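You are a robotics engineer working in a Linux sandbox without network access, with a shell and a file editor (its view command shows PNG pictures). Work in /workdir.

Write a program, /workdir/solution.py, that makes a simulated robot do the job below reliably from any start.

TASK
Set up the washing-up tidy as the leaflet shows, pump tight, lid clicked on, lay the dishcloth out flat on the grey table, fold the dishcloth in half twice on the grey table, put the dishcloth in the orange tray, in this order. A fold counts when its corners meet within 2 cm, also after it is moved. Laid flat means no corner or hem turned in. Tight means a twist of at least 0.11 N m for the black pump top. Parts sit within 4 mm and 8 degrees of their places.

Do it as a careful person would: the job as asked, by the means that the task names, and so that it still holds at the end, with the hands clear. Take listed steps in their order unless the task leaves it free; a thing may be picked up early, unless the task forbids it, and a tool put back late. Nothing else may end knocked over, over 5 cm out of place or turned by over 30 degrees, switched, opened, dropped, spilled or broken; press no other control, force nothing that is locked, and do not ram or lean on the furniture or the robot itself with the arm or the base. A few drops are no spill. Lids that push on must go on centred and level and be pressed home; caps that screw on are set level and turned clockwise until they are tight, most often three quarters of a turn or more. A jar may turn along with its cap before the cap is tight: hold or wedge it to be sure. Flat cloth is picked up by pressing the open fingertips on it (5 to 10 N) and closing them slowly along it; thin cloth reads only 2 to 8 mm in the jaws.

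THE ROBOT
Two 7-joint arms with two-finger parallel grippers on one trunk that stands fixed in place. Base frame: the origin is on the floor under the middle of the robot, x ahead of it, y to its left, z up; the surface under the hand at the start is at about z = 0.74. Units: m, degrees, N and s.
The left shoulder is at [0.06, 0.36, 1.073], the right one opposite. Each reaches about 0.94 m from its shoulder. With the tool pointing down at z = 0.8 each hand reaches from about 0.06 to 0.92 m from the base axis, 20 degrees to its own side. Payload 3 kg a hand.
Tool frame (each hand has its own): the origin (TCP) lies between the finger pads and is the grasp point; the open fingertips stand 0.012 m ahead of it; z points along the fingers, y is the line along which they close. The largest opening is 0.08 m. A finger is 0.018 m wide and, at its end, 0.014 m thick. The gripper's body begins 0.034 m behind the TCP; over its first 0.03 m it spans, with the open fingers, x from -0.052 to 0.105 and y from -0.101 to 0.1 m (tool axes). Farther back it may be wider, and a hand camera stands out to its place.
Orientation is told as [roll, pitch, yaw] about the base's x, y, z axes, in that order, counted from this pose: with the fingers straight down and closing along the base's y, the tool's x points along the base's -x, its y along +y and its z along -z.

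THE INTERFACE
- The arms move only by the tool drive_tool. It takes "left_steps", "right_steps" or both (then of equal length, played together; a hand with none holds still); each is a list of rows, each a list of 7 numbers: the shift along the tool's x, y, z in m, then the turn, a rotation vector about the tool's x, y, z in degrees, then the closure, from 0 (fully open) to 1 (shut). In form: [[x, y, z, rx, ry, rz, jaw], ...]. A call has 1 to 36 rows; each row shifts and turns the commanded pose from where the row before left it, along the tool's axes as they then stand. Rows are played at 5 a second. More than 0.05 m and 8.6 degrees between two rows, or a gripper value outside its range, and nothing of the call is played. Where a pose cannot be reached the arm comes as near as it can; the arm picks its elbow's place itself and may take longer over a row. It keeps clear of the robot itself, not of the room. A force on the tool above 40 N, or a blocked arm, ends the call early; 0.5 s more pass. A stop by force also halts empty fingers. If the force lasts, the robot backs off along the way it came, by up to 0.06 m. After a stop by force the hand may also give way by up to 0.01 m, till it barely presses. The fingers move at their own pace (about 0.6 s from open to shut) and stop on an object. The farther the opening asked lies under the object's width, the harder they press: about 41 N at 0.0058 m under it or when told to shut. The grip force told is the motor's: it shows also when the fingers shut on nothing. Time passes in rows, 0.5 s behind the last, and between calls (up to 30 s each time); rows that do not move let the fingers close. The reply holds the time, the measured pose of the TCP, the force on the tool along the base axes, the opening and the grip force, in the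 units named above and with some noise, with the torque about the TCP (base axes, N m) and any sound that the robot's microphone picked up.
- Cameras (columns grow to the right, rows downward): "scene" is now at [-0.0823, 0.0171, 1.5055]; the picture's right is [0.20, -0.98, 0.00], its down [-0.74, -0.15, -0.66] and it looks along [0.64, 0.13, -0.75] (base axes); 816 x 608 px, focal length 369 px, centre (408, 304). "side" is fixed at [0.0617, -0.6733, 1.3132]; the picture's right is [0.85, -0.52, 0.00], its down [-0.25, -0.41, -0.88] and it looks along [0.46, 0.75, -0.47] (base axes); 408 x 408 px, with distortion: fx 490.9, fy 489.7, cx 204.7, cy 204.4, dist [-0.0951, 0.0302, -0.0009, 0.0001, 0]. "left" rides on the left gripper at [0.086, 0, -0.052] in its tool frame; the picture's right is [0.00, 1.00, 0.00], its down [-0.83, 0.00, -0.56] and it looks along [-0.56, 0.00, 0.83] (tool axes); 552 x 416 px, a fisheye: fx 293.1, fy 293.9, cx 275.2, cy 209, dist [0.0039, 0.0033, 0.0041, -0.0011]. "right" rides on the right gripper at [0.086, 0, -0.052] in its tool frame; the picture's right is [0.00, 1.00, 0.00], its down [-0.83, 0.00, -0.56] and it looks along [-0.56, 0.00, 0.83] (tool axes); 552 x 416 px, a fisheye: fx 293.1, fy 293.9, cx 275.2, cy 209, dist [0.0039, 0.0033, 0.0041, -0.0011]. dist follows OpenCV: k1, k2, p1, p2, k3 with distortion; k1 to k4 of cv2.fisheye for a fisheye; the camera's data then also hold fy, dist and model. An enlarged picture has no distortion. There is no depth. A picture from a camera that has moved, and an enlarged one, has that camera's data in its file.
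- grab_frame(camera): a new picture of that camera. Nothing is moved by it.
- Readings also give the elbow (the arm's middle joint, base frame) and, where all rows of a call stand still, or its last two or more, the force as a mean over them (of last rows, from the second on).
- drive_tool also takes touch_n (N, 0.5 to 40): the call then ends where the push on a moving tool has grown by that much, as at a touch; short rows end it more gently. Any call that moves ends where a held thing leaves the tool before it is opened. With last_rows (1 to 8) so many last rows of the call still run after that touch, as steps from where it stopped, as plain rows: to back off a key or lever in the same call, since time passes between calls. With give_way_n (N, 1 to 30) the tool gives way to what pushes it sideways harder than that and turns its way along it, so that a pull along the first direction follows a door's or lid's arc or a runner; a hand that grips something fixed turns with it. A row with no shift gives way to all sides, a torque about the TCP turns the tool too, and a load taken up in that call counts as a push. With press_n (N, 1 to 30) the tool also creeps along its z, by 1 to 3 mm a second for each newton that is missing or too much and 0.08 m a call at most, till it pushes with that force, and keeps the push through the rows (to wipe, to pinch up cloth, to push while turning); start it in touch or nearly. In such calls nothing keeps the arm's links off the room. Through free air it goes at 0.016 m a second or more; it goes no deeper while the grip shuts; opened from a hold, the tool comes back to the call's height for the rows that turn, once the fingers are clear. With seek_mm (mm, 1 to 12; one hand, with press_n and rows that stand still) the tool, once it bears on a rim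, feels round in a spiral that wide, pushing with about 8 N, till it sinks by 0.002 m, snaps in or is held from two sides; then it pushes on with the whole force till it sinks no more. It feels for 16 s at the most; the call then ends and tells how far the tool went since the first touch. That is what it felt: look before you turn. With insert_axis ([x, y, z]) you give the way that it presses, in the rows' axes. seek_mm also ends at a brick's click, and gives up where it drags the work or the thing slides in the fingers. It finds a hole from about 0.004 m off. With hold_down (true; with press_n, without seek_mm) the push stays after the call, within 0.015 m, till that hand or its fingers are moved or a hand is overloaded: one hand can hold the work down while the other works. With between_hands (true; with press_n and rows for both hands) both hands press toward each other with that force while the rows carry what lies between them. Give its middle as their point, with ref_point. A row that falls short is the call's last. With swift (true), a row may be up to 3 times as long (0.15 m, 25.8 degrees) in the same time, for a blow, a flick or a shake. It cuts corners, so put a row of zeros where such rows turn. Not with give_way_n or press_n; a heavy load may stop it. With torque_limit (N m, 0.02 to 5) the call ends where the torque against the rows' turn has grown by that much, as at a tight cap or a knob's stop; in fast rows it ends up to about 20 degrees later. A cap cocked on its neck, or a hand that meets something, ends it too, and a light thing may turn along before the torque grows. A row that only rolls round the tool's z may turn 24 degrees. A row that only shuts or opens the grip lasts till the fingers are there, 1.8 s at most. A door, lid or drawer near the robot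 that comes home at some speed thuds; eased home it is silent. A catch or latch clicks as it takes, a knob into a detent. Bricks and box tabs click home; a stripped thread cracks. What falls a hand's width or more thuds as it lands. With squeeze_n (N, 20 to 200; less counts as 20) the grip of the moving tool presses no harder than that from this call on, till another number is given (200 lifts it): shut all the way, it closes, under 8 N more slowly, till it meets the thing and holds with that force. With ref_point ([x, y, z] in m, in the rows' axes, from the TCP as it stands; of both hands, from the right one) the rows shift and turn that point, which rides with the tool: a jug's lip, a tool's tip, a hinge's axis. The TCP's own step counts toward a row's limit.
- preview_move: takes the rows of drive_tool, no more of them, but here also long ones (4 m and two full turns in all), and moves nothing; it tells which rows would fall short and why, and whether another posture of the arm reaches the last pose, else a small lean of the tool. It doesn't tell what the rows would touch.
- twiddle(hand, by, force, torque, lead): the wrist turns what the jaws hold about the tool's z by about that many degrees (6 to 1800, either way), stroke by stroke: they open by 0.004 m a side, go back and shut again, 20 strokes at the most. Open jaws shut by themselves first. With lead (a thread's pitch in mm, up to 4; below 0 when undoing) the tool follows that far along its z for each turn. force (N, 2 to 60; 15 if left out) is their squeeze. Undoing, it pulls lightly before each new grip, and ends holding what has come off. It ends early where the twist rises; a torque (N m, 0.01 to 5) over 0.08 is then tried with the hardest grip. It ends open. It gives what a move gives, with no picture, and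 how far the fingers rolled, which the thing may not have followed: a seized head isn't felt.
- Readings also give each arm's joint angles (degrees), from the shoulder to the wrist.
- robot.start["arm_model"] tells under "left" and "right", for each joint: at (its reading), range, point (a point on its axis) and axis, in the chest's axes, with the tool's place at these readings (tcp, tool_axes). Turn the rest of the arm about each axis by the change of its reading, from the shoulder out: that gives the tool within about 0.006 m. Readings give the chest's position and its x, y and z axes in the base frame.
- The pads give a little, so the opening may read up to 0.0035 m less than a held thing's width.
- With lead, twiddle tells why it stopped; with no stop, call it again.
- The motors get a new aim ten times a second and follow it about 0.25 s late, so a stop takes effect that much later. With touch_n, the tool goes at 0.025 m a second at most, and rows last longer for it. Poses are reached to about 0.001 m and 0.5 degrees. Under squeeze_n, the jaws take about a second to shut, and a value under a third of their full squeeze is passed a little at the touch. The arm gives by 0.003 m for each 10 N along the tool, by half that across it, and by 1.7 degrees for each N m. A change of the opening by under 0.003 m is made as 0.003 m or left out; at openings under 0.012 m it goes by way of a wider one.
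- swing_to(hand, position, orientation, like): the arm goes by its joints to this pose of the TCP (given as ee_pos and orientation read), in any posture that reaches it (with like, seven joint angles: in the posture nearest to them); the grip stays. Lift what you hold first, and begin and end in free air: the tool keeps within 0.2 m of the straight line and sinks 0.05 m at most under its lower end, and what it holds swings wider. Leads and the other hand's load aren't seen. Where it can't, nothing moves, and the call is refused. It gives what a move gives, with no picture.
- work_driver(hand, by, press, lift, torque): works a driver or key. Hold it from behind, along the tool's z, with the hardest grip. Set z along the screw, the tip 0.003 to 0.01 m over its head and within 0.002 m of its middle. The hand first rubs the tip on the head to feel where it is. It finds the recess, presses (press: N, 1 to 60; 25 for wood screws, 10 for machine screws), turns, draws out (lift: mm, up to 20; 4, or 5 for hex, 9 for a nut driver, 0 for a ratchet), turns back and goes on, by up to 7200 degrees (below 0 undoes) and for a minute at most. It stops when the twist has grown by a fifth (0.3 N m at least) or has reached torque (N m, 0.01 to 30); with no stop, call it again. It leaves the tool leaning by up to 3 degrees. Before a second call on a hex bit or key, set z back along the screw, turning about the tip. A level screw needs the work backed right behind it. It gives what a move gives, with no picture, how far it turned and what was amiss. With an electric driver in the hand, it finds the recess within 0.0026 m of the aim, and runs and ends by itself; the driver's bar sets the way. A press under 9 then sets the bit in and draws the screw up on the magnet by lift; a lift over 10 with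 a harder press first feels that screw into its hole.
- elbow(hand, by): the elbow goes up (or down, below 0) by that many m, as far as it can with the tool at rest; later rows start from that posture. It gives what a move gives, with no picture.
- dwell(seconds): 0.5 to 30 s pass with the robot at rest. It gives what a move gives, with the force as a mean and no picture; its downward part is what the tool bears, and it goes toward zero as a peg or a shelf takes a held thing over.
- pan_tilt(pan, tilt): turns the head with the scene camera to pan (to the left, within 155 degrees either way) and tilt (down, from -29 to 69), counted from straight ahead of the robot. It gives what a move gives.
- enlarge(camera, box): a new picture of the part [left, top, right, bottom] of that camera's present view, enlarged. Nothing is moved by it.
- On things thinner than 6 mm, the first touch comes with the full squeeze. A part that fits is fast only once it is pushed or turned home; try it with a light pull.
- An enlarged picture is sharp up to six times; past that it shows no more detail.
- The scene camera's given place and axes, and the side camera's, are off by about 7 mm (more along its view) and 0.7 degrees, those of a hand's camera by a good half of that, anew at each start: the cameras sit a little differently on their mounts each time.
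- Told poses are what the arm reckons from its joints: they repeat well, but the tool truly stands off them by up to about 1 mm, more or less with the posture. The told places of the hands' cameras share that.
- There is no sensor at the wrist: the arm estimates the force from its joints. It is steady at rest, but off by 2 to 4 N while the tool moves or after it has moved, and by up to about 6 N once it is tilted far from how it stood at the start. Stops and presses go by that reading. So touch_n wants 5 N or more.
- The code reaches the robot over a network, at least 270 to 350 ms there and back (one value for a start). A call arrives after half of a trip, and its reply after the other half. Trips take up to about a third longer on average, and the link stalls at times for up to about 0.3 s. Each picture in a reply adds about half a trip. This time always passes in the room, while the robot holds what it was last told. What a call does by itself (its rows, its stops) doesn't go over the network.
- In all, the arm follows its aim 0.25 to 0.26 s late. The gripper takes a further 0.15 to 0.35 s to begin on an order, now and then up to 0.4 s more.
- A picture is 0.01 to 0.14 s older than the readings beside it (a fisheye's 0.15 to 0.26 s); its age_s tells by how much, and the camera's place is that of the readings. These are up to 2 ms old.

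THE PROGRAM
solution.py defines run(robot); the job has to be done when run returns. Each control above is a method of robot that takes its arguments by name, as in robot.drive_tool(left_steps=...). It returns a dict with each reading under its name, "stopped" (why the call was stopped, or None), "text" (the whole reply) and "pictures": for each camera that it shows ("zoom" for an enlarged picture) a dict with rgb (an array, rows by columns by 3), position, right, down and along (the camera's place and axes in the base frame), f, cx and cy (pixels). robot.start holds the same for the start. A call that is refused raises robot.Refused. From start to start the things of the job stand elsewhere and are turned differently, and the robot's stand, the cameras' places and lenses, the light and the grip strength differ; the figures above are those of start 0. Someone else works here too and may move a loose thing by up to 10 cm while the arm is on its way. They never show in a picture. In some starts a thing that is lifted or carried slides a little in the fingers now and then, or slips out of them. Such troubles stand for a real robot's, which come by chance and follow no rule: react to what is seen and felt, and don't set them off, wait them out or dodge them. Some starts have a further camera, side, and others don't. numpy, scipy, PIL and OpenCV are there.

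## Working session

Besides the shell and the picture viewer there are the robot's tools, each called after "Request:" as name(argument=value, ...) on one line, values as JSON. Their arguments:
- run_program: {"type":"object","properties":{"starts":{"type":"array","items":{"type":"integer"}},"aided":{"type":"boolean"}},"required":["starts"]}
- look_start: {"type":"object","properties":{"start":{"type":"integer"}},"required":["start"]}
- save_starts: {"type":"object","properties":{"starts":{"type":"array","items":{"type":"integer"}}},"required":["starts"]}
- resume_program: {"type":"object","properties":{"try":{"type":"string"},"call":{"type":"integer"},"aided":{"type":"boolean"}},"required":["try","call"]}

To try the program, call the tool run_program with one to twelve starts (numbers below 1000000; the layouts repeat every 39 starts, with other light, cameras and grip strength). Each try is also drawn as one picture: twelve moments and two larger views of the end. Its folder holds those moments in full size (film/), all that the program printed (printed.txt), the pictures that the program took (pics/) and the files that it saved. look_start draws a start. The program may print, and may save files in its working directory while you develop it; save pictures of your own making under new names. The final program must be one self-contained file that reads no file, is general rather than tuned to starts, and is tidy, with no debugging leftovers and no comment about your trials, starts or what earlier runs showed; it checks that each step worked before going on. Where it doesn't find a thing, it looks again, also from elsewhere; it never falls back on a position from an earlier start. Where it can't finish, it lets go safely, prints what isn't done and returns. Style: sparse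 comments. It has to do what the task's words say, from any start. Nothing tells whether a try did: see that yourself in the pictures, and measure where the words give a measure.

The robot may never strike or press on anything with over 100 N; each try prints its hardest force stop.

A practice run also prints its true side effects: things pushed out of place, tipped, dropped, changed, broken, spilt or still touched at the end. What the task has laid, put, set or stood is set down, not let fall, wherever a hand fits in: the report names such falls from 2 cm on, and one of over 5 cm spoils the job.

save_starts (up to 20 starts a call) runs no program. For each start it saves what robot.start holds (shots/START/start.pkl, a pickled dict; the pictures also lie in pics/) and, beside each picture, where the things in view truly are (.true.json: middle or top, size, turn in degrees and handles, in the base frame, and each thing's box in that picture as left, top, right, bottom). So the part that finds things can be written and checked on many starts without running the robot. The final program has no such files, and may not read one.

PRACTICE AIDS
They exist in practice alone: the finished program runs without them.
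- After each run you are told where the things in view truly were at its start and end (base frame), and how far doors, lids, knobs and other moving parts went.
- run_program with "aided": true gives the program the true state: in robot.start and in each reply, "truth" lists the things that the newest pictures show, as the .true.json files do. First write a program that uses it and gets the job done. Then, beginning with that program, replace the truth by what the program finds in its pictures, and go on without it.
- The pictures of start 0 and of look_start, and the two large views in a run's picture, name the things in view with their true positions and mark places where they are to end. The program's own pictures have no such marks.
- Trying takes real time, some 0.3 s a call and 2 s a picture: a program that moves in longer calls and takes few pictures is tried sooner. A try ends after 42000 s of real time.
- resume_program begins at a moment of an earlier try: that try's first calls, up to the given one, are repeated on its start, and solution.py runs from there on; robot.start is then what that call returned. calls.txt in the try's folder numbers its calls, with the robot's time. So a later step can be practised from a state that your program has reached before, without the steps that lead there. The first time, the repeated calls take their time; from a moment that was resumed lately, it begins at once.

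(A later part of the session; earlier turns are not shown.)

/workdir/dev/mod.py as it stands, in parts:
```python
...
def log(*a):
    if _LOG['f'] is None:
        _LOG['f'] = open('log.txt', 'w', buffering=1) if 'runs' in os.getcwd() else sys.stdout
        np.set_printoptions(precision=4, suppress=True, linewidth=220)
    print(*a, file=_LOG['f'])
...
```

Request:
run_program(starts=[4017,4018,4019,4020,4021,4022,4025,4026,4027,4029,4031,4033], aided=true)

```text
start 4017: the program ran to its end; ended at 632 s after 287 calls; force stops 0; side effects: none; picture: runs/047_start4017/film.png
truly, at the start (base frame, m): tidy base middle [0.737, 0.398, 0.751], turned 91.0 degrees; brown soap bottle middle [0.527, 0.503, 0.789], turned 24.0 degrees; brush dish middle [0.478, 0.295, 0.754], turned 95.0 degrees; steel tin middle [0.61, 0.525, 0.777], turned -11.0 degrees; round pot brush middle [0.485, 0.383, 0.772], turned 107.0 degrees; black pump top middle [0.606, 0.327, 0.754], turned -64.0 degrees; wooden tin lid middle [0.639, 0.242, 0.748], turned -25.0 degrees; dishcloth middle [0.654, 0.066, 0.756], its own corners [[0.624, 0.073, 0.741], [0.607, 0.003, 0.748], [0.685, -0.021, 0.741], [0.691, 0.191, 0.741]], 28% lying open; grey table top [0.748, 0.14, 0.74], turned -90.0 degrees; tray top [0.556, -0.181, 0.744], turned -96.0 degrees; pump block middle [0.589, 0.421, 0.768], turned -72.0 degrees; orange tray middle [0.556, -0.181, 0.751], turned -96.0 degrees
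truly, at the end (base frame, m): tidy base middle [0.737, 0.398, 0.751], turned 90.0 degrees; brown soap bottle middle [0.737, 0.328, 0.795], turned -24.0 degrees; brush dish middle [0.489, 0.202, 0.768], turned 141.0 degrees; steel tin middle [0.61, 0.525, 0.777], turned -11.0 degrees; round pot brush middle [0.485, 0.383, 0.772], turned 107.0 degrees; black pump top middle [0.746, 0.328, 0.827], turned 91.0 degrees; wooden tin lid middle [0.639, 0.242, 0.748], turned -25.0 degrees; dishcloth middle [0.654, 0.066, 0.756], its own corners [[0.624, 0.073, 0.741], [0.607, 0.003, 0.748], [0.685, -0.021, 0.741], [0.691, 0.191, 0.741]], 28% lying open; grey table top [0.748, 0.14, 0.74], turned -90.0 degrees; tray top [0.556, -0.181, 0.744], turned -96.0 degrees; pump block middle [0.589, 0.421, 0.768], turned -72.0 degrees
Not done: setting up the tidy; laying out, folding and stowing the dishcloth (cannot find the dish).
corners apart 212 mm, open 0.28

start 4018: the program ran to its end; ended at 1198 s after 559 calls; force stops 0; side effects: none; picture: runs/047_start4018/film.png
truly, at the start (base frame, m): tidy base middle [0.639, 0.334, 0.751], turned -78.0 degrees; brown soap bottle middle [0.508, 0.442, 0.789], turned -70.0 degrees; brush dish middle [0.359, 0.332, 0.754], turned -24.0 degrees; steel tin middle [0.583, 0.498, 0.777], turned -160.0 degrees; round pot brush middle [0.335, 0.472, 0.772], turned 103.0 degrees; black pump top middle [0.469, 0.185, 0.754], turned 125.0 degrees; wooden tin lid middle [0.37, 0.124, 0.748], turned 59.0 degrees; dishcloth middle [0.548, 0.036, 0.758], its own corners [[0.511, 0.053, 0.741], [0.495, -0.03, 0.761], [0.538, -0.049, 0.741], [0.661, 0.138, 0.741]], 30% lying open; grey table top [0.648, 0.09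, 0.74], turned -90.0 degrees; tray top [0.573, -0.156, 0.744], turned -101.0 degrees; pump block middle [0.507, 0.358, 0.768], turned -121.0 degrees; orange tray middle [0.573, -0.156, 0.751], turned -101.0 degrees; tidy leaflet middle [0.875, 0.281, 0.873], turned -91.0 degrees
truly, at the end (base frame, m): tidy base middle [0.639, 0.332, 0.751], turned -78.0 degrees; brown soap bottle middle [0.625, 0.401, 0.795], turned 168.0 degrees; brush dish middle [0.639, 0.332, 0.76], turned -132.0 degrees; steel tin middle [0.583, 0.498, 0.777], turned -160.0 degrees; round pot brush middle [0.329, 0.349, 0.763], turned 132.0 degrees; black pump top middle [0.616, 0.399, 0.827], turned -76.0 degrees; wooden tin lid middle [0.37, 0.124, 0.748], turned 59.0 degrees; dishcloth middle [0.548, 0.036, 0.758], its own corners [[0.511, 0.053, 0.741], [0.495, -0.03, 0.761], [0.538, -0.049, 0.741], [0.661, 0.138, 0.741]], 30% lying open; grey table top [0.648, 0.09, 0.74], turned -90.0 degrees; tray top [0.573, -0.156, 0.744], turned -101.0 degrees; pump block middle [0.505, 0.355, 0.768], turned -125.0 degrees; drip stand insert middle [0.774, -0.635, 0.937], turned -90.0 degrees; drip stand middle [0.779, -0.635, 0.926], turned -90.0 degrees
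Not done: setting up the tidy; laying out, folding and stowing the dishcloth (the grip on the brush has missed).
corners apart 237 mm, open 0.30

start 4019: the program ran to its end; ended at 711 s after 324 calls; force stops 0; side effects: none; picture: runs/047_start4019/film.png
truly, at the start (base frame, m): tidy base middle [0.664, 0.339, 0.751], turned -96.0 degrees; brown soap bottle middle [0.444, 0.458, 0.789], turned 160.0 degrees; brush dish middle [0.369, 0.359, 0.754], turned -142.0 degrees; steel tin middle [0.556, 0.473, 0.777], turned -24.0 degrees; round pot brush middle [0.386, 0.167, 0.772], turned -106.0 degrees; black pump top middle [0.487, 0.263, 0.754], turned -42.0 degrees; wooden tin lid middle [0.337, 0.253, 0.748], turned -122.0 degrees; dishcloth middle [0.565, 0.037, 0.757], its own corners [[0.536, 0.033, 0.741], [0.512, -0.031, 0.762], [0.579, -0.066, 0.741], [0.676, 0.149, 0.741]], 35% lying open; grey table top [0.648, 0.09, 0.74], turned -90.0 degrees; tray top [0.625, -0.176, 0.744], turned -104.0 degrees; orange tray middle [0.625, -0.176, 0.751], turned -104.0 degrees; pump block middle [0.536, 0.373, 0.768], turned -77.0 degrees; tidy leaflet middle [0.871, 0.286, 0.873], turned -86.0 degrees
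truly, at the end (base frame, m): tidy base middle [0.663, 0.339, 0.751], turned -96.0 degrees; brown soap bottle middle [0.671, 0.409, 0.795], turned -9.0 degrees; brush dish middle [0.663, 0.339, 0.76], turned 127.0 degrees; steel tin middle [0.656, 0.268, 0.783], turned -53.0 degrees; round pot brush middle [0.663, 0.339, 0.782], turned -176.0 degrees; black pump top middle [0.663, 0.41, 0.827], turned -98.0 degrees; wooden tin lid middle [0.656, 0.268, 0.823], turned -63.0 degrees; dishcloth middle [0.565, 0.037, 0.757], its own corners [[0.536, 0.033, 0.741], [0.512, -0.031, 0.762], [0.579, -0.066, 0.741], [0.676, 0.149, 0.741]], 35% lying open; grey table top [0.648, 0.09, 0.74], turned -90.0 degrees; tray top [0.625, -0.176, 0.744], turned -104.0 degrees; pump block middle [0.536, 0.371, 0.768], turned -77.0 degrees; drip stand insert middle [0.774, -0.635, 0.937], turned -90.0 degrees; drip stand middle [0.779, -0.635, 0.926], turned -90.0 degrees
The tidy is set up and the folded dishcloth is in the tray.
corners apart 244 mm, open 0.35

start 4020: the program ran to its end; ended at 898 s after 371 calls; force stops 0; side effects: st brush on the floor; picture: runs/047_start4020/film.png
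truly, at the start (base frame, m): tidy base middle [0.598, 0.44, 0.751], turned -4.0 degrees; brown soap bottle middle [0.401, 0.389, 0.789], turned -25.0 degrees; brush dish middle [0.36, 0.129, 0.754], turned 49.0 degrees; steel tin middle [0.612, 0.201, 0.777], turned -81.0 degrees; round pot brush middle [0.424, 0.495, 0.772], turned -159.0 degrees; black pump top middle [0.602, 0.292, 0.754], turned -131.0 degrees; wooden tin lid middle [0.448, 0.202, 0.748], turned 20.0 degrees; dishcloth middle [0.54, 0.022, 0.759], its own corners [[0.514, 0.025, 0.741], [0.48, -0.049, 0.75], [0.543, -0.064, 0.743], [0.619, 0.145, 0.741]], 29% lying open; grey table top [0.648, 0.09, 0.74], turned -90.0 degrees; tray top [0.506, -0.174, 0.744], turned -80.0 degrees; pump block middle [0.511, 0.35, 0.768], turned -91.0 degrees; orange tray middle [0.506, -0.174, 0.751], turned -80.0 degrees
truly, at the end (base frame, m): tidy base middle [0.6, 0.438, 0.751], turned -3.0 degrees; brown soap bottle middle [0.53, 0.441, 0.795], turned -75.0 degrees; brush dish middle [0.6, 0.437, 0.76], turned -123.0 degrees; steel tin middle [0.612, 0.201, 0.777], turned -81.0 degrees; round pot brush middle [0.524, 0.327, 0.023], turned -73.0 degrees; black pump top middle [0.53, 0.433, 0.827], turned -3.0 degrees; wooden tin lid middle [0.448, 0.202, 0.748], turned 20.0 degrees; dishcloth middle [0.54, 0.022, 0.758], its own corners [[0.514, 0.025, 0.741], [0.48, -0.049, 0.75], [0.543, -0.064, 0.743], [0.618, 0.149, 0.741]], 29% lying open; grey table top [0.648, 0.09, 0.74], turned -90.0 degrees; tray top [0.506, -0.174, 0.744], turned -80.0 degrees; pump block middle [0.511, 0.347, 0.768], turned -88.0 degrees; drip stand insert middle [0.774, -0.635, 0.937], turned -90.0 degrees; drip stand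 middle [0.779, -0.635, 0.926], turned -90.0 degrees
Not done: setting up the tidy; laying out, folding and stowing the dishcloth (cannot find the brush).
corners apart 242 mm, open 0.29

start 4021: the program ran to its end; ended at 697 s after 319 calls; force stops 0; side effects: none; picture: runs/047_start4021/film.png
truly, at the start (base frame, m): tidy base middle [0.759, 0.449, 0.751], turned 121.0 degrees; brown soap bottle middle [0.608, 0.539, 0.789], turned -74.0 degrees; brush dish middle [0.462, 0.564, 0.754], turned -55.0 degrees; steel tin middle [0.585, 0.318, 0.777], turned -85.0 degrees; round pot brush middle [0.533, 0.446, 0.772], turned -2.0 degrees; black pump top middle [0.434, 0.436, 0.754], turned -164.0 degrees; wooden tin lid middle [0.506, 0.298, 0.748], turned -26.0 degrees; dishcloth middle [0.666, 0.116, 0.757], its own corners [[0.64, 0.135, 0.741], [0.625, 0.034, 0.764], [0.656, 0.018, 0.752], [0.768, 0.213, 0.741]], 30% lying open; grey table top [0.748, 0.19, 0.74], turned -90.0 degrees; tray top [0.574, -0.051, 0.744], turned -97.0 degrees; orange tray middle [0.574, -0.051, 0.751], turned -97.0 degrees; pump block middle [0.624, 0.462, 0.768], turned -72.0 degrees
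truly, at the end (base frame, m): tidy base middle [0.759, 0.449, 0.751], turned 121.0 degrees; brown soap bottle middle [0.796, 0.389, 0.795], turned 105.0 degrees; brush dish middle [0.453, 0.564, 0.768], turned -90.0 degrees; steel tin middle [0.585, 0.318, 0.777], turned -85.0 degrees; round pot brush middle [0.537, 0.445, 0.772], turned 0.0 degrees; black pump top middle [0.803, 0.393, 0.827], turned 122.0 degrees; wooden tin lid middle [0.506, 0.298, 0.748], turned -26.0 degrees; dishcloth middle [0.666, 0.116, 0.757], its own corners [[0.64, 0.135, 0.741], [0.625, 0.034, 0.764], [0.656, 0.018, 0.752], [0.768, 0.213, 0.741]], 30% lying open; grey table top [0.748, 0.19, 0.74], turned -90.0 degrees; tray top [0.574, -0.051, 0.744], turned -97.0 degrees; pump block middle [0.624, 0.462, 0.768], turned -72.0 degrees
Not done: setting up the tidy; laying out, folding and stowing the dishcloth (cannot find the dish).
corners apart 230 mm, open 0.30

start 4022: the program ran to its end; ended at 890 s after 402 calls; force stops 0; side effects: none; picture: runs/047_start4022/film.png
truly, at the start (base frame, m): tidy base middle [0.697, 0.333, 0.751], turned 71.0 degrees; brown soap bottle middle [0.64, 0.515, 0.789], turned -145.0 degrees; brush dish middle [0.395, 0.522, 0.754], turned 77.0 degrees; steel tin middle [0.413, 0.235, 0.777], turned -12.0 degrees; round pot brush middle [0.429, 0.337, 0.772], turned 83.0 degrees; black pump top middle [0.511, 0.507, 0.754], turned 51.0 degrees; wooden tin lid middle [0.572, 0.243, 0.748], turned 114.0 degrees; dishcloth middle [0.655, 0.064, 0.758], its own corners [[0.624, 0.071, 0.741], [0.581, 0.01, 0.746], [0.639, -0.007, 0.75], [0.664, 0.117, 0.759]], 25% lying open; grey table top [0.698, 0.14, 0.74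], turned -90.0 degrees; tray top [0.642, -0.128, 0.744], turned -72.0 degrees; pump block middle [0.552, 0.363, 0.768], turned -121.0 degrees; orange tray middle [0.642, -0.128, 0.751], turned -72.0 degrees
truly, at the end (base frame, m): tidy base middle [0.697, 0.333, 0.751], turned 71.0 degrees; brown soap bottle middle [0.674, 0.266, 0.795], turned -164.0 degrees; brush dish middle [0.666, 0.352, 0.776], turned -85.0 degrees; steel tin middle [0.413, 0.235, 0.777], turned -12.0 degrees; round pot brush middle [0.429, 0.337, 0.772], turned 83.0 degrees; black pump top middle [0.682, 0.267, 0.827], turned 96.0 degrees; wooden tin lid middle [0.572, 0.243, 0.748], turned 114.0 degrees; dishcloth middle [0.655, 0.064, 0.758], its own corners [[0.624, 0.071, 0.741], [0.581, 0.01, 0.746], [0.639, -0.007, 0.75], [0.664, 0.117, 0.759]], 25% lying open; grey table top [0.698, 0.14, 0.74], turned -90.0 degrees; tray top [0.642, -0.128, 0.744], turned -72.0 degrees; pump block middle [0.552, 0.363, 0.768], turned -121.0 degrees
Not done: setting up the tidy; laying out, folding and stowing the dishcloth (cannot find the dish).
corners apart 136 mm, open 0.25

start 4025: the program ran to its end; ended at 548 s after 171 calls; force stops 0; side effects: none; picture: runs/047_start4025/film.png
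truly, at the start (base frame, m): tidy base middle [0.582, 0.363, 0.751], turned -89.0 degrees; brown soap bottle middle [0.399, 0.317, 0.789], turned -4.0 degrees; brush dish middle [0.425, 0.515, 0.754], turned 67.0 degrees; steel tin middle [0.49, 0.336, 0.777], turned -170.0 degrees; round pot brush middle [0.52, 0.562, 0.772], turned -44.0 degrees; black pump top middle [0.376, 0.184, 0.754], turned -11.0 degrees; wooden tin lid middle [0.335, 0.511, 0.748], turned -103.0 degrees; dishcloth middle [0.504, 0.096, 0.755], its own corners [[0.478, 0.106, 0.741], [0.466, -0.003, 0.741], [0.48, 0.009, 0.744], [0.603, 0.208, 0.741]], 27% lying open; grey table top [0.598, 0.14, 0.74], turned -90.0 degrees; tray top [0.434, -0.174, 0.744], turned -92.0 degrees; pump block middle [0.481, 0.427, 0.768], turned -70.0 degrees; orange tray middle [0.434, -0.174, 0.751], turned -92.0 degrees; tidy leaflet middle [0.803, 0.337, 0.873], turned -87.0 degrees
truly, at the end (base frame, m): tidy base middle [0.582, 0.363, 0.751], turned -89.0 degrees; brown soap bottle middle [0.393, 0.436, 0.765], turned 3.0 degrees; brush dish middle [0.425, 0.515, 0.754], turned 67.0 degrees; steel tin middle [0.49, 0.336, 0.777], turned -170.0 degrees; round pot brush middle [0.52, 0.562, 0.772], turned -44.0 degrees; black pump top middle [0.376, 0.184, 0.754], turned -11.0 degrees; wooden tin lid middle [0.335, 0.511, 0.748], turned -103.0 degrees; dishcloth middle [0.504, 0.096, 0.755], its own corners [[0.478, 0.106, 0.741], [0.466, -0.003, 0.741], [0.48, 0.009, 0.744], [0.603, 0.208, 0.741]], 27% lying open; grey table top [0.598, 0.14, 0.74], turned -90.0 degrees; tray top [0.434, -0.174, 0.744], turned -92.0 degrees; pump block middle [0.481, 0.427, 0.768], turned -70.0 degrees; drip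 stand insert middle [0.724, -0.585, 0.937], turned -90.0 degrees; drip stand middle [0.729, -0.585, 0.926], turned -90.0 degrees
Not done: setting up the tidy; laying out, folding and stowing the dishcloth (the bottle is not where it was).
corners apart 252 mm, open 0.27

start 4026: the program ran to its end; ended at 821 s after 347 calls; force stops 0; side effects: none; picture: runs/047_start4026/film.png
truly, at the start (base frame, m): tidy base middle [0.793, 0.359, 0.751], turned 101.0 degrees; brown soap bottle middle [0.576, 0.505, 0.789], turned 75.0 degrees; brush dish middle [0.509, 0.406, 0.754], turned 81.0 degrees; steel tin middle [0.613, 0.214, 0.777], turned 105.0 degrees; round pot brush middle [0.501, 0.482, 0.772], turned 8.0 degrees; black pump top middle [0.703, 0.486, 0.761], turned 25.0 degrees; wooden tin lid middle [0.539, 0.315, 0.748], turned -16.0 degrees; dishcloth middle [0.678, -0.014, 0.757], its own corners [[0.653, -0.008, 0.741], [0.63, -0.069, 0.749], [0.662, -0.104, 0.741], [0.769, 0.093, 0.751]], 28% lying open; grey table top [0.748, 0.09, 0.74], turned -90.0 degrees; tray top [0.659, -0.226, 0.744], turned -87.0 degrees; pump block middle [0.61, 0.397, 0.768], turned -68.0 degrees; orange tray middle [0.659, -0.226, 0.751], turned -87.0 degrees
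truly, at the end (base frame, m): tidy base middle [0.793, 0.358, 0.751], turned 101.0 degrees; brown soap bottle middle [0.808, 0.289, 0.795], turned 15.0 degrees; brush dish middle [0.674, 0.331, 0.768], turned -96.0 degrees; steel tin middle [0.613, 0.214, 0.777], turned 105.0 degrees; round pot brush middle [0.501, 0.482, 0.772], turned 8.0 degrees; black pump top middle [0.816, 0.291, 0.827], turned 103.0 degrees; wooden tin lid middle [0.539, 0.315, 0.748], turned -16.0 degrees; dishcloth middle [0.678, -0.014, 0.757], its own corners [[0.653, -0.008, 0.741], [0.63, -0.069, 0.749], [0.662, -0.104, 0.741], [0.769, 0.093, 0.751]], 28% lying open; grey table top [0.748, 0.09, 0.74], turned -90.0 degrees; tray top [0.659, -0.226, 0.744], turned -87.0 degrees; pump block middle [0.605, 0.395, 0.768], turned -71.0 degrees
Not done: setting up the tidy; laying out, folding and stowing the dishcloth (cannot find the dish).
corners apart 224 mm, open 0.28

start 4027: the program ran to its end; ended at 682 s after 232 calls; force stops 0; side effects: none; picture: runs/047_start4027/film.png
truly, at the start (base frame, m): tidy base middle [0.68, 0.413, 0.751], turned -90.0 degrees; brown soap bottle middle [0.567, 0.46, 0.789], turned 0.0 degrees; brush dish middle [0.511, 0.246, 0.754], turned -95.0 degrees; steel tin middle [0.5, 0.352, 0.777], turned -94.0 degrees; round pot brush middle [0.474, 0.457, 0.772], turned -112.0 degrees; black pump top middle [0.57, 0.336, 0.791], turned -66.0 degrees; wooden tin lid middle [0.333, 0.266, 0.748], turned -1.0 degrees; dishcloth middle [0.57, 0.122, 0.756], its own corners [[0.524, 0.119, 0.741], [0.516, 0.036, 0.773], [0.576, 0.04, 0.741], [0.58, 0.194, 0.751]], 30% lying open; grey table top [0.648, 0.14, 0.74],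 turned -90.0 degrees; tray top [0.569, -0.138, 0.744], turned -90.0 degrees; pump block middle [0.578, 0.339, 0.768], turned -66.0 degrees; orange tray middle [0.569, -0.138, 0.751], turned -90.0 degrees
truly, at the end (base frame, m): tidy base middle [0.683, 0.413, 0.751], turned -89.0 degrees; brown soap bottle middle [0.682, 0.484, 0.795], turned 78.0 degrees; brush dish middle [0.511, 0.246, 0.754], turned -95.0 degrees; steel tin middle [0.5, 0.352, 0.777], turned -94.0 degrees; round pot brush middle [0.474, 0.457, 0.772], turned -112.0 degrees; black pump top middle [0.674, 0.357, 0.783], turned -114.0 degrees; wooden tin lid middle [0.333, 0.266, 0.748], turned -1.0 degrees; dishcloth middle [0.57, 0.122, 0.756], its own corners [[0.524, 0.119, 0.741], [0.516, 0.036, 0.773], [0.576, 0.04, 0.741], [0.58, 0.194, 0.751]], 30% lying open; grey table top [0.648, 0.14, 0.74], turned -90.0 degrees; tray top [0.569, -0.138, 0.744], turned -90.0 degrees; pump block middle [0.574, 0.333, 0.768], turned -64.0 degrees; drip stand insert middle [0.774, -0.585, 0.937], turned -90.0 degrees; drip stand middle [0.779, -0.585, 0.926], turned -90.0 degrees
Not done: setting up the tidy; laying out, folding and stowing the dishcloth (cannot find the pump).
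corners apart 172 mm, open 0.30

start 4029: the program ran to its end; ended at 941 s after 407 calls; force stops 0; side effects: none; picture: runs/047_start4029/film.png
truly, at the start (base frame, m): tidy base middle [0.853, 0.324, 0.751], turned -102.0 degrees; brown soap bottle middle [0.731, 0.196, 0.789], turned -6.0 degrees; brush dish middle [0.604, 0.437, 0.754], turned -142.0 degrees; steel tin middle [0.695, 0.278, 0.777], turned 84.0 degrees; round pot brush middle [0.512, 0.339, 0.772], turned 118.0 degrees; black pump top middle [0.479, 0.454, 0.754], turned 133.0 degrees; wooden tin lid middle [0.7, 0.418, 0.748], turned 18.0 degrees; dishcloth middle [0.739, 0.025, 0.761], its own corners [[0.711, 0.038, 0.741], [0.708, -0.05, 0.765], [0.737, -0.059, 0.76], [0.767, 0.116, 0.745]], 20% lying open; grey table top [0.798, 0.09, 0.74], turned -90.0 degrees; tray top [0.66, -0.208, 0.744], turned -94.0 degrees; pump block middle [0.561, 0.242, 0.768], turned -108.0 degrees; orange tray middle [0.66, -0.208, 0.751], turned -94.0 degrees
truly, at the end (base frame, m): tidy base middle [0.853, 0.326, 0.751], turned -102.0 degrees; brown soap bottle middle [0.867, 0.394, 0.795], turned 53.0 degrees; brush dish middle [0.852, 0.326, 0.76], turned -2.0 degrees; steel tin middle [0.84, 0.257, 0.783], turned 76.0 degrees; round pot brush middle [0.853, 0.327, 0.782], turned -143.0 degrees; black pump top middle [0.859, 0.397, 0.827], turned -105.0 degrees; wooden tin lid middle [0.84, 0.257, 0.823], turned 38.0 degrees; dishcloth middle [0.739, 0.025, 0.761], its own corners [[0.711, 0.038, 0.741], [0.708, -0.05, 0.765], [0.737, -0.059, 0.76], [0.767, 0.116, 0.745]], 20% lying open; grey table top [0.798, 0.09, 0.74], turned -90.0 degrees; tray top [0.66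, -0.208, 0.744], turned -94.0 degrees; pump block middle [0.561, 0.242, 0.768], turned -108.0 degrees
The tidy is set up and the folded dishcloth is in the tray.
corners apart 178 mm, open 0.20

start 4031: the program ran to its end; ended at 1254 s after 525 calls; force stops 0; side effects: none; picture: runs/047_start4031/film.png
truly, at the start (base frame, m): tidy base middle [0.768, 0.286, 0.751], turned -75.0 degrees; brown soap bottle middle [0.518, 0.309, 0.789], turned 78.0 degrees; brush dish middle [0.696, 0.467, 0.754], turned 162.0 degrees; steel tin middle [0.546, 0.475, 0.777], turned 169.0 degrees; round pot brush middle [0.468, 0.215, 0.772], turned 176.0 degrees; black pump top middle [0.475, 0.383, 0.754], turned -86.0 degrees; wooden tin lid middle [0.635, 0.195, 0.748], turned 19.0 degrees; dishcloth middle [0.649, -0.004, 0.758], its own corners [[0.617, 0.012, 0.741], [0.582, -0.039, 0.753], [0.631, -0.091, 0.762], [0.767, 0.088, 0.741]], 29% lying open; grey table top [0.748, 0.09, 0.74], turned -90.0 degrees; tray top [0.542, -0.192, 0.744], turned -81.0 degrees; pump block middle [0.633, 0.278, 0.768], turned -68.0 degrees; orange tray middle [0.542, -0.192, 0.751], turned -81.0 degrees; tidy leaflet middle [0.963, 0.25, 0.873], turned -93.0 degrees
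truly, at the end (base frame, m): tidy base middle [0.768, 0.285, 0.751], turned -75.0 degrees; brown soap bottle middle [0.748, 0.353, 0.795], turned -20.0 degrees; brush dish middle [0.768, 0.284, 0.76], turned -7.0 degrees; steel tin middle [0.789, 0.217, 0.783], turned -65.0 degrees; round pot brush middle [0.769, 0.283, 0.782], turned 2.0 degrees; black pump top middle [0.74, 0.35, 0.827], turned -73.0 degrees; wooden tin lid middle [0.789, 0.217, 0.824], turned 35.0 degrees; dishcloth middle [0.649, -0.004, 0.758], its own corners [[0.617, 0.012, 0.741], [0.582, -0.039, 0.753], [0.631, -0.091, 0.762], [0.767, 0.088, 0.741]], 29% lying open; grey table top [0.748, 0.09, 0.74], turned -90.0 degrees; tray top [0.542, -0.192, 0.744], turned -81.0 degrees; pump block middle [0.629, 0.277, 0.768], turned -63.0 degrees
The tidy is set up and the folded dishcloth is in the tray.
corners apart 226 mm, open 0.29

start 4033: the program ran to its end; ended at 782 s after 347 calls; force stops 0; side effects: none; picture: runs/047_start4033/film.png
truly, at the start (base frame, m): tidy base middle [0.742, 0.347, 0.751], turned -70.0 degrees; brown soap bottle middle [0.582, 0.498, 0.789], turned 58.0 degrees; brush dish middle [0.457, 0.264, 0.754], turned 167.0 degrees; steel tin middle [0.615, 0.32, 0.777], turned -90.0 degrees; round pot brush middle [0.479, 0.463, 0.772], turned -144.0 degrees; black pump top middle [0.565, 0.392, 0.761], turned -52.0 degrees; wooden tin lid middle [0.592, 0.243, 0.748], turned 98.0 degrees; dishcloth middle [0.64, 0.069, 0.757], its own corners [[0.612, 0.088, 0.741], [0.564, 0.028, 0.75], [0.641, -0.039, 0.741], [0.744, 0.175, 0.741]], 32% lying open; grey table top [0.748, 0.14, 0.74], turned -90.0 degrees; tray top [0.7, -0.187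, 0.744], turned -95.0 degrees; pump block middle [0.599, 0.407, 0.768], turned -84.0 degrees; orange tray middle [0.7, -0.187, 0.751], turned -95.0 degrees
truly, at the end (base frame, m): tidy base middle [0.742, 0.347, 0.751], turned -69.0 degrees; brown soap bottle middle [0.716, 0.413, 0.795], turned -129.0 degrees; brush dish middle [0.742, 0.346, 0.76], turned 66.0 degrees; steel tin middle [0.615, 0.32, 0.777], turned -90.0 degrees; round pot brush middle [0.925, 0.495, 0.763], turned 166.0 degrees; black pump top middle [0.708, 0.41, 0.827], turned -70.0 degrees; wooden tin lid middle [0.592, 0.243, 0.748], turned 98.0 degrees; dishcloth middle [0.64, 0.069, 0.757], its own corners [[0.612, 0.088, 0.741], [0.564, 0.028, 0.75], [0.641, -0.039, 0.741], [0.744, 0.175, 0.741]], 32% lying open; grey table top [0.748, 0.14, 0.74], turned -90.0 degrees; tray top [0.7, -0.187, 0.744], turned -95.0 degrees; pump block middle [0.594, 0.402, 0.768], turned -85.0 degrees
Not done: setting up the tidy; laying out, folding and stowing the dishcloth (cannot find the brush).
corners apart 237 mm, open 0.32
```

```bash
cd /workdir; cat > dev/a.sh <<'E'
#!/bin/sh
# compact assembly log from the first drop on
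grep -E "TROUBLE|FAILED|relay|set down|DROPPED|COAX|DONE|mouth|  gap|short by|SEEN ($2)" /workdir/runs/$1/log.txt | sed -e 's/np.float32//g; s/  */ /g' | awk '/DROPPED/{f=1} f' | cut -c1-135
E
sh dev/a.sh 047_start4018 brush | tail -60
```

```text
 gap 0.033
 short by 0.0076
 short by 0.0009
 gap 0.0546
DROPPED dish in lift [0.3592 0.3315 0.8546]
TROUBLE dropped dish
 SEEN brush fit 1.21 at [0.3351 0.4726 0.74 ] yaw 0 err [0.1 0.6] true yaw 103 tilt 0 foot 0.740
 gap 0.0543
 short by 0.0003
 SEEN brush fit 1.06 at [0.3353 0.4709 0.74 ] yaw 0 moved [ 0.2 -1.7] err [ 0.3 -1.1] true yaw 103 tilt 0 foot 0.740
 gap 0.0317
DROPPED brush in swing [0.4076 0.4378 0.912 ]
TROUBLE dropped brush
 SEEN brush fit 1.37 at [0.3531 0.3608 0.7635] yaw -140 err [25.1 21.8] true yaw 132 tilt 92 foot 0.730
 SEEN brush fit 1.24 at [0.3523 0.3599 0.7635] yaw -139 moved [-0.8 -0.9] err [24.3 20.9] true yaw 132 tilt 92 foot 0.730
 gap 0.0306
TROUBLE there is no free way for the left arm
 short by -0.0010
 SEEN brush fit 1.36 at [0.3514 0.3681 0.7635] yaw -139 err [24.4 22.1] true yaw 132 tilt 92 foot 0.733
 SEEN brush fit 1.24 at [0.3499 0.3665 0.7635] yaw -139 moved [-1.5 -1.6] err [22.9 20.5] true yaw 132 tilt 92 foot 0.733
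 gap 0.0306
TROUBLE there is no free way for the left arm
 short by -0.0004
 SEEN brush fit 1.36 at [0.3542 0.3709 0.7635] yaw -139 err [25.2 21.9] true yaw 132 tilt 92 foot 0.734
 SEEN brush fit 1.24 at [0.3534 0.3704 0.7635] yaw -139 moved [-0.8 -0.5] err [24.4 21.4] true yaw 132 tilt 92 foot 0.734
 gap 0.0
TROUBLE the grip on the brush has missed
 SEEN brush fit 1.36 at [0.3542 0.371 0.7635] yaw -139 err [25.2 22. ] true yaw 132 tilt 92 foot 0.734
 SEEN brush fit 1.25 at [0.3534 0.3702 0.7635] yaw -139 moved [-0.8 -0.7] err [24.4 21.2] true yaw 132 tilt 92 foot 0.734
 gap 0.0
TROUBLE the grip on the brush has missed
 SEEN brush fit 1.36 at [0.3543 0.3708 0.7635] yaw -139 err [25.3 21.8] true yaw 132 tilt 92 foot 0.734
 SEEN brush fit 1.24 at [0.3537 0.3701 0.7635] yaw -139 moved [-0.6 -0.7] err [24.7 21.1] true yaw 132 tilt 92 foot 0.734
 gap 0.0
TROUBLE the grip on the brush has missed
 SEEN brush fit 1.36 at [0.3543 0.3711 0.7635] yaw -139 err [25.3 22.1] true yaw 132 tilt 92 foot 0.734
 SEEN brush fit 1.25 at [0.3537 0.37 0.7635] yaw -139 moved [-0.6 -1.1] err [24.7 21. ] true yaw 132 tilt 92 foot 0.734
 gap 0.0
TROUBLE the grip on the brush has missed
 SEEN brush fit 1.36 at [0.3542 0.3707 0.7635] yaw -139 err [25.2 21.7] true yaw 132 tilt 92 foot 0.734
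 SEEN brush fit 1.25 at [0.3536 0.3701 0.7635] yaw -139 moved [-0.6 -0.7] err [24.6 21.1] true yaw 132 tilt 92 foot 0.734
 gap 0.0
TROUBLE the grip on the brush has missed
 SEEN brush fit 1.36 at [0.3542 0.3709 0.7635] yaw -139 err [25.2 21.9] true yaw 132 tilt 92 foot 0.734
 SEEN brush fit 1.25 at [0.3539 0.3704 0.7635] yaw -139 moved [-0.3 -0.4] err [24.9 21.4] true yaw 132 tilt 92 foot 0.734
 gap 0.0
TROUBLE the grip on the brush has missed
 SEEN brush fit 1.36 at [0.3541 0.3711 0.7635] yaw -139 err [25.1 22.1] true yaw 132 tilt 92 foot 0.734
 SEEN brush fit 1.25 at [0.3537 0.3702 0.7635] yaw -139 moved [-0.4 -0.8] err [24.7 21.2] true yaw 132 tilt 92 foot 0.734
 gap 0.0
TROUBLE the grip on the brush has missed
 SEEN brush fit 1.37 at [0.3543 0.3711 0.7635] yaw -139 err [25.3 22.1] true yaw 132 tilt 92 foot 0.734
 SEEN brush fit 1.25 at [0.3535 0.3701 0.7635] yaw -139 moved [-0.7 -1. ] err [24.5 21.1] true yaw 132 tilt 92 foot 0.734
 gap 0.0
TROUBLE the grip on the brush has missed
 SEEN brush fit 1.35 at [0.3542 0.3709 0.7635] yaw -139 err [25.2 21.9] true yaw 132 tilt 92 foot 0.734
 SEEN brush fit 1.25 at [0.3537 0.3704 0.7635] yaw -139 moved [-0.5 -0.5] err [24.7 21.4] true yaw 132 tilt 92 foot 0.734
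 gap 0.0
TROUBLE the grip on the brush has missed
FAILED the grip on the brush has missed
```

```bash
cd /workdir; sh dev/a.sh 047_start4025 bottle | head -24; echo; sh dev/a.sh 047_start4020 brush | tail -32 | head -14;  echo; sh dev/a.sh 047_start4027 pump | tail -22; echo; sh dev/a.sh 047_start4017 dish | tail -22
```

```text
DROPPED bottle in lift [0.3989 0.3166 0.902 ]
TROUBLE dropped bottle
 SEEN bottle fit 1.26 at [0.3994 0.3843 0.765 ] yaw 94 err [ 6.4 -51.7] true yaw 3 tilt 90 foot 0.738
 SEEN bottle fit 0.62 at [0.3933 0.3853 0.765 ] yaw 91 moved [-6.1 1. ] err [ 0.3 -50.7] true yaw 3 tilt 90 foot 0.738
TROUBLE the bottle is not where it was
 SEEN bottle fit 1.26 at [0.3995 0.3842 0.765 ] yaw 94 err [ 6.5 -51.8] true yaw 3 tilt 90 foot 0.738
 SEEN bottle fit 0.64 at [0.3937 0.3858 0.765 ] yaw 92 moved [-5.8 1.6] err [ 0.7 -50.2] true yaw 3 tilt 90 foot 0.738
TROUBLE the bottle is not where it was
 SEEN bottle fit 1.25 at [0.3992 0.3843 0.765 ] yaw 94 err [ 6.2 -51.7] true yaw 3 tilt 90 foot 0.738
 SEEN bottle fit 0.68 at [0.3937 0.3858 0.765 ] yaw 92 moved [-5.6 1.5] err [ 0.7 -50.2] true yaw 3 tilt 90 foot 0.738
TROUBLE the bottle is not where it was
 SEEN bottle fit 1.25 at [0.3993 0.384 0.765 ] yaw 94 err [ 6.3 -52. ] true yaw 3 tilt 90 foot 0.738
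 SEEN bottle fit 0.68 at [0.3914 0.3848 0.765 ] yaw 88 moved [-7.9 0.8] err [ -1.6 -51.2] true yaw 3 tilt 90 foot 0.738
TROUBLE the bottle is not where it was
 SEEN bottle fit 1.25 at [0.3995 0.3846 0.765 ] yaw 94 err [ 6.5 -51.4] true yaw 3 tilt 90 foot 0.738
 SEEN bottle fit 0.69 at [0.3914 0.3855 0.765 ] yaw 88 moved [-8. 0.9] err [ -1.6 -50.5] true yaw 3 tilt 90 foot 0.738
TROUBLE the bottle is not where it was
 SEEN bottle fit 1.25 at [0.3996 0.3843 0.765 ] yaw 94 err [ 6.6 -51.7] true yaw 3 tilt 90 foot 0.738
 SEEN bottle fit 0.65 at [0.3908 0.3855 0.765 ] yaw 88 moved [-8.8 1.2] err [ -2.2 -50.5] true yaw 3 tilt 90 foot 0.738
TROUBLE the bottle is not where it was
 SEEN bottle fit 1.24 at [0.3992 0.3841 0.765 ] yaw 93 err [ 6.2 -51.9] true yaw 3 tilt 90 foot 0.738
 SEEN bottle fit 0.65 at [0.3935 0.3854 0.765 ] yaw 93 moved [-5.7 1.3] err [ 0.5 -50.6] true yaw 3 tilt 90 foot 0.738
TROUBLE the bottle is not where it was
 SEEN bottle fit 1.25 at [0.3997 0.3848 0.765 ] yaw 94 err [ 6.7 -51.2] true yaw 3 tilt 90 foot 0.738

 short by 0.0001
 gap 0.0392
PLAN relay 0.04
PLAN set down [0.473 0.1352 0.7729] 4.8
 short by 0.0006
 SEEN brush fit 1.44 at [0.4245 0.4943 0.74 ] yaw 0 err [ 0.5 -0.7] true yaw -159 tilt 0 foot 0.740
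 gap 0.0333
 short by 0.0070
 short by 0.0006
 gap 0.0549
DROPPED dish in swing [0.4264 0.2142 0.8906]
TROUBLE dropped dish
 SEEN brush fit 1.45 at [0.4245 0.4942 0.74 ] yaw 0 err [ 0.5 -0.8] true yaw -159 tilt 0 foot 0.740
 gap 0.0546

 gap 0.0333
DROPPED pump in lift [0.5738 0.3339 0.9213]
TROUBLE dropped pump
 SEEN pump fit 0.85 at [0.2973 0.1404 0.776 ] yaw 106 err [-396.6 -178.2] true yaw -114 tilt 121 foot 0.735
 SEEN pump fit 0.72 at [0.4354 0.3488 0.776 ] yaw 16 err [-200. 11.3] true yaw -114 tilt 121 foot 0.735
 SEEN pump fit 0.63 at [0.7673 0.5638 0.776 ] yaw 6 err [136.4 203.1] true yaw -114 tilt 121 foot 0.735
COAX pump [0.2817 0.1935 0.7788] [ 0.0424 -0.0424 0. ] 1.2
 short by -0.0062
 SEEN pump fit 0.79 at [0.3038 0.1614 0.757 ] yaw 98 err [-383.9 -152. ] true yaw -114 tilt 121 foot 0.735
 SEEN pump fit 0.70 at [0.4344 0.3541 0.776 ] yaw 11 err [-199.5 13.3] true yaw -114 tilt 121 foot 0.735
 SEEN pump fit 0.65 at [0.7675 0.5772 0.776 ] yaw 5 err [136.6 215.7] true yaw -114 tilt 121 foot 0.735
COAX pump [0.296 0.2189 0.7729] [ 0.0424 -0.0424 0. ] 2.0
 short by -0.0056
 SEEN pump fit 0.75 at [0.3226 0.1758 0.757 ] yaw 129 err [-373.7 -141.4] true yaw -114 tilt 121 foot 0.735
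 SEEN pump fit 0.69 at [0.5648 0.392 0.757 ] yaw -169 err [-151.9 18.7] true yaw -114 tilt 121 foot 0.735
 SEEN pump fit 0.81 at [0.3012 0.1865 0.757 ] yaw 89 err [-380.1 -125.5] true yaw -114 tilt 121 foot 0.735
COAX pump [0.3018 0.2445 0.7729] [ 0.03 -0.052 0. ] 4.9
 short by -0.0060
 SEEN pump fit 0.76 at [0.306 0.1555 0.757 ] yaw 102 err [-384.6 -159. ] true yaw -114 tilt 121 foot 0.735
 SEEN pump fit 0.69 at [0.4336 0.3604 0.776 ] yaw 8 err [-199.6 17.7] true yaw -114 tilt 121 foot 0.735
 SEEN pump fit 0.70 at [0.7714 0.5337 0.776 ] yaw 19 err [134.9 198.2] true yaw -114 tilt 121 foot 0.735
FAILED cannot find the pump

 gap 0.0544
DROPPED dish in swing [0.5577 0.3261 0.8906]
TROUBLE dropped dish
 SEEN dish fit 0.54 at [0.6028 0.3487 0.74 ] yaw 0 err [6.8 7.7] true yaw 141 tilt 90 foot 0.729
 SEEN dish fit 0.63 at [0.5989 0.3422 0.74 ] yaw 0 err [2.9 1.2] true yaw 141 tilt 90 foot 0.729
 SEEN dish fit 0.55 at [0.6004 0.3455 0.74 ] yaw 0 err [4.4 4.5] true yaw 141 tilt 90 foot 0.729
COAX dish [0.5989 0.3422 0.768 ] [-0.0424 -0.0424 0. ] -5.0
 short by 0.0408
 SEEN dish fit 0.56 at [0.5521 0.305 0.74 ] yaw 0 err [1.1 2. ] true yaw 141 tilt 90 foot 0.729
 SEEN dish fit 0.53 at [0.5504 0.301 0.74 ] yaw 0 err [-0.6 -2. ] true yaw 141 tilt 90 foot 0.729
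 SEEN dish fit 0.55 at [0.5532 0.3067 0.74 ] yaw 0 err [2.2 3.7] true yaw 141 tilt 90 foot 0.729
COAX dish [0.5521 0.305 0.768 ] [-0.03 -0.052 0. ] -5.7
 short by 0.0399
 SEEN dish fit 0.58 at [0.5232 0.2555 0.74 ] yaw 0 err [3.2 4.5] true yaw 141 tilt 90 foot 0.729
 SEEN dish fit 0.52 at [0.6291 0.0819 0.74 ] yaw 0 err [ 109.1 -169.1] true yaw 141 tilt 90 foot 0.729
 SEEN dish fit 0.59 at [0.5234 0.2568 0.74 ] yaw 0 err [3.4 5.8] true yaw 141 tilt 90 foot 0.729
COAX dish [0.5234 0.2568 0.768 ] [-0.03 -0.052 0. ] -6.2
 short by 0.0399
 SEEN dish fit 0.53 at [0.4931 0.2081 0.74 ] yaw 0 err [4.1 6.1] true yaw 141 tilt 90 foot 0.730
 SEEN dish fit 0.54 at [0.629 0.0825 0.74 ] yaw 0 err [ 140. -119.5] true yaw 141 tilt 90 foot 0.730
 SEEN dish fit 0.56 at [0.4901 0.205 0.74 ] yaw 0 err [1.1 3. ] true yaw 141 tilt 90 foot 0.730
FAILED cannot find the dish
```

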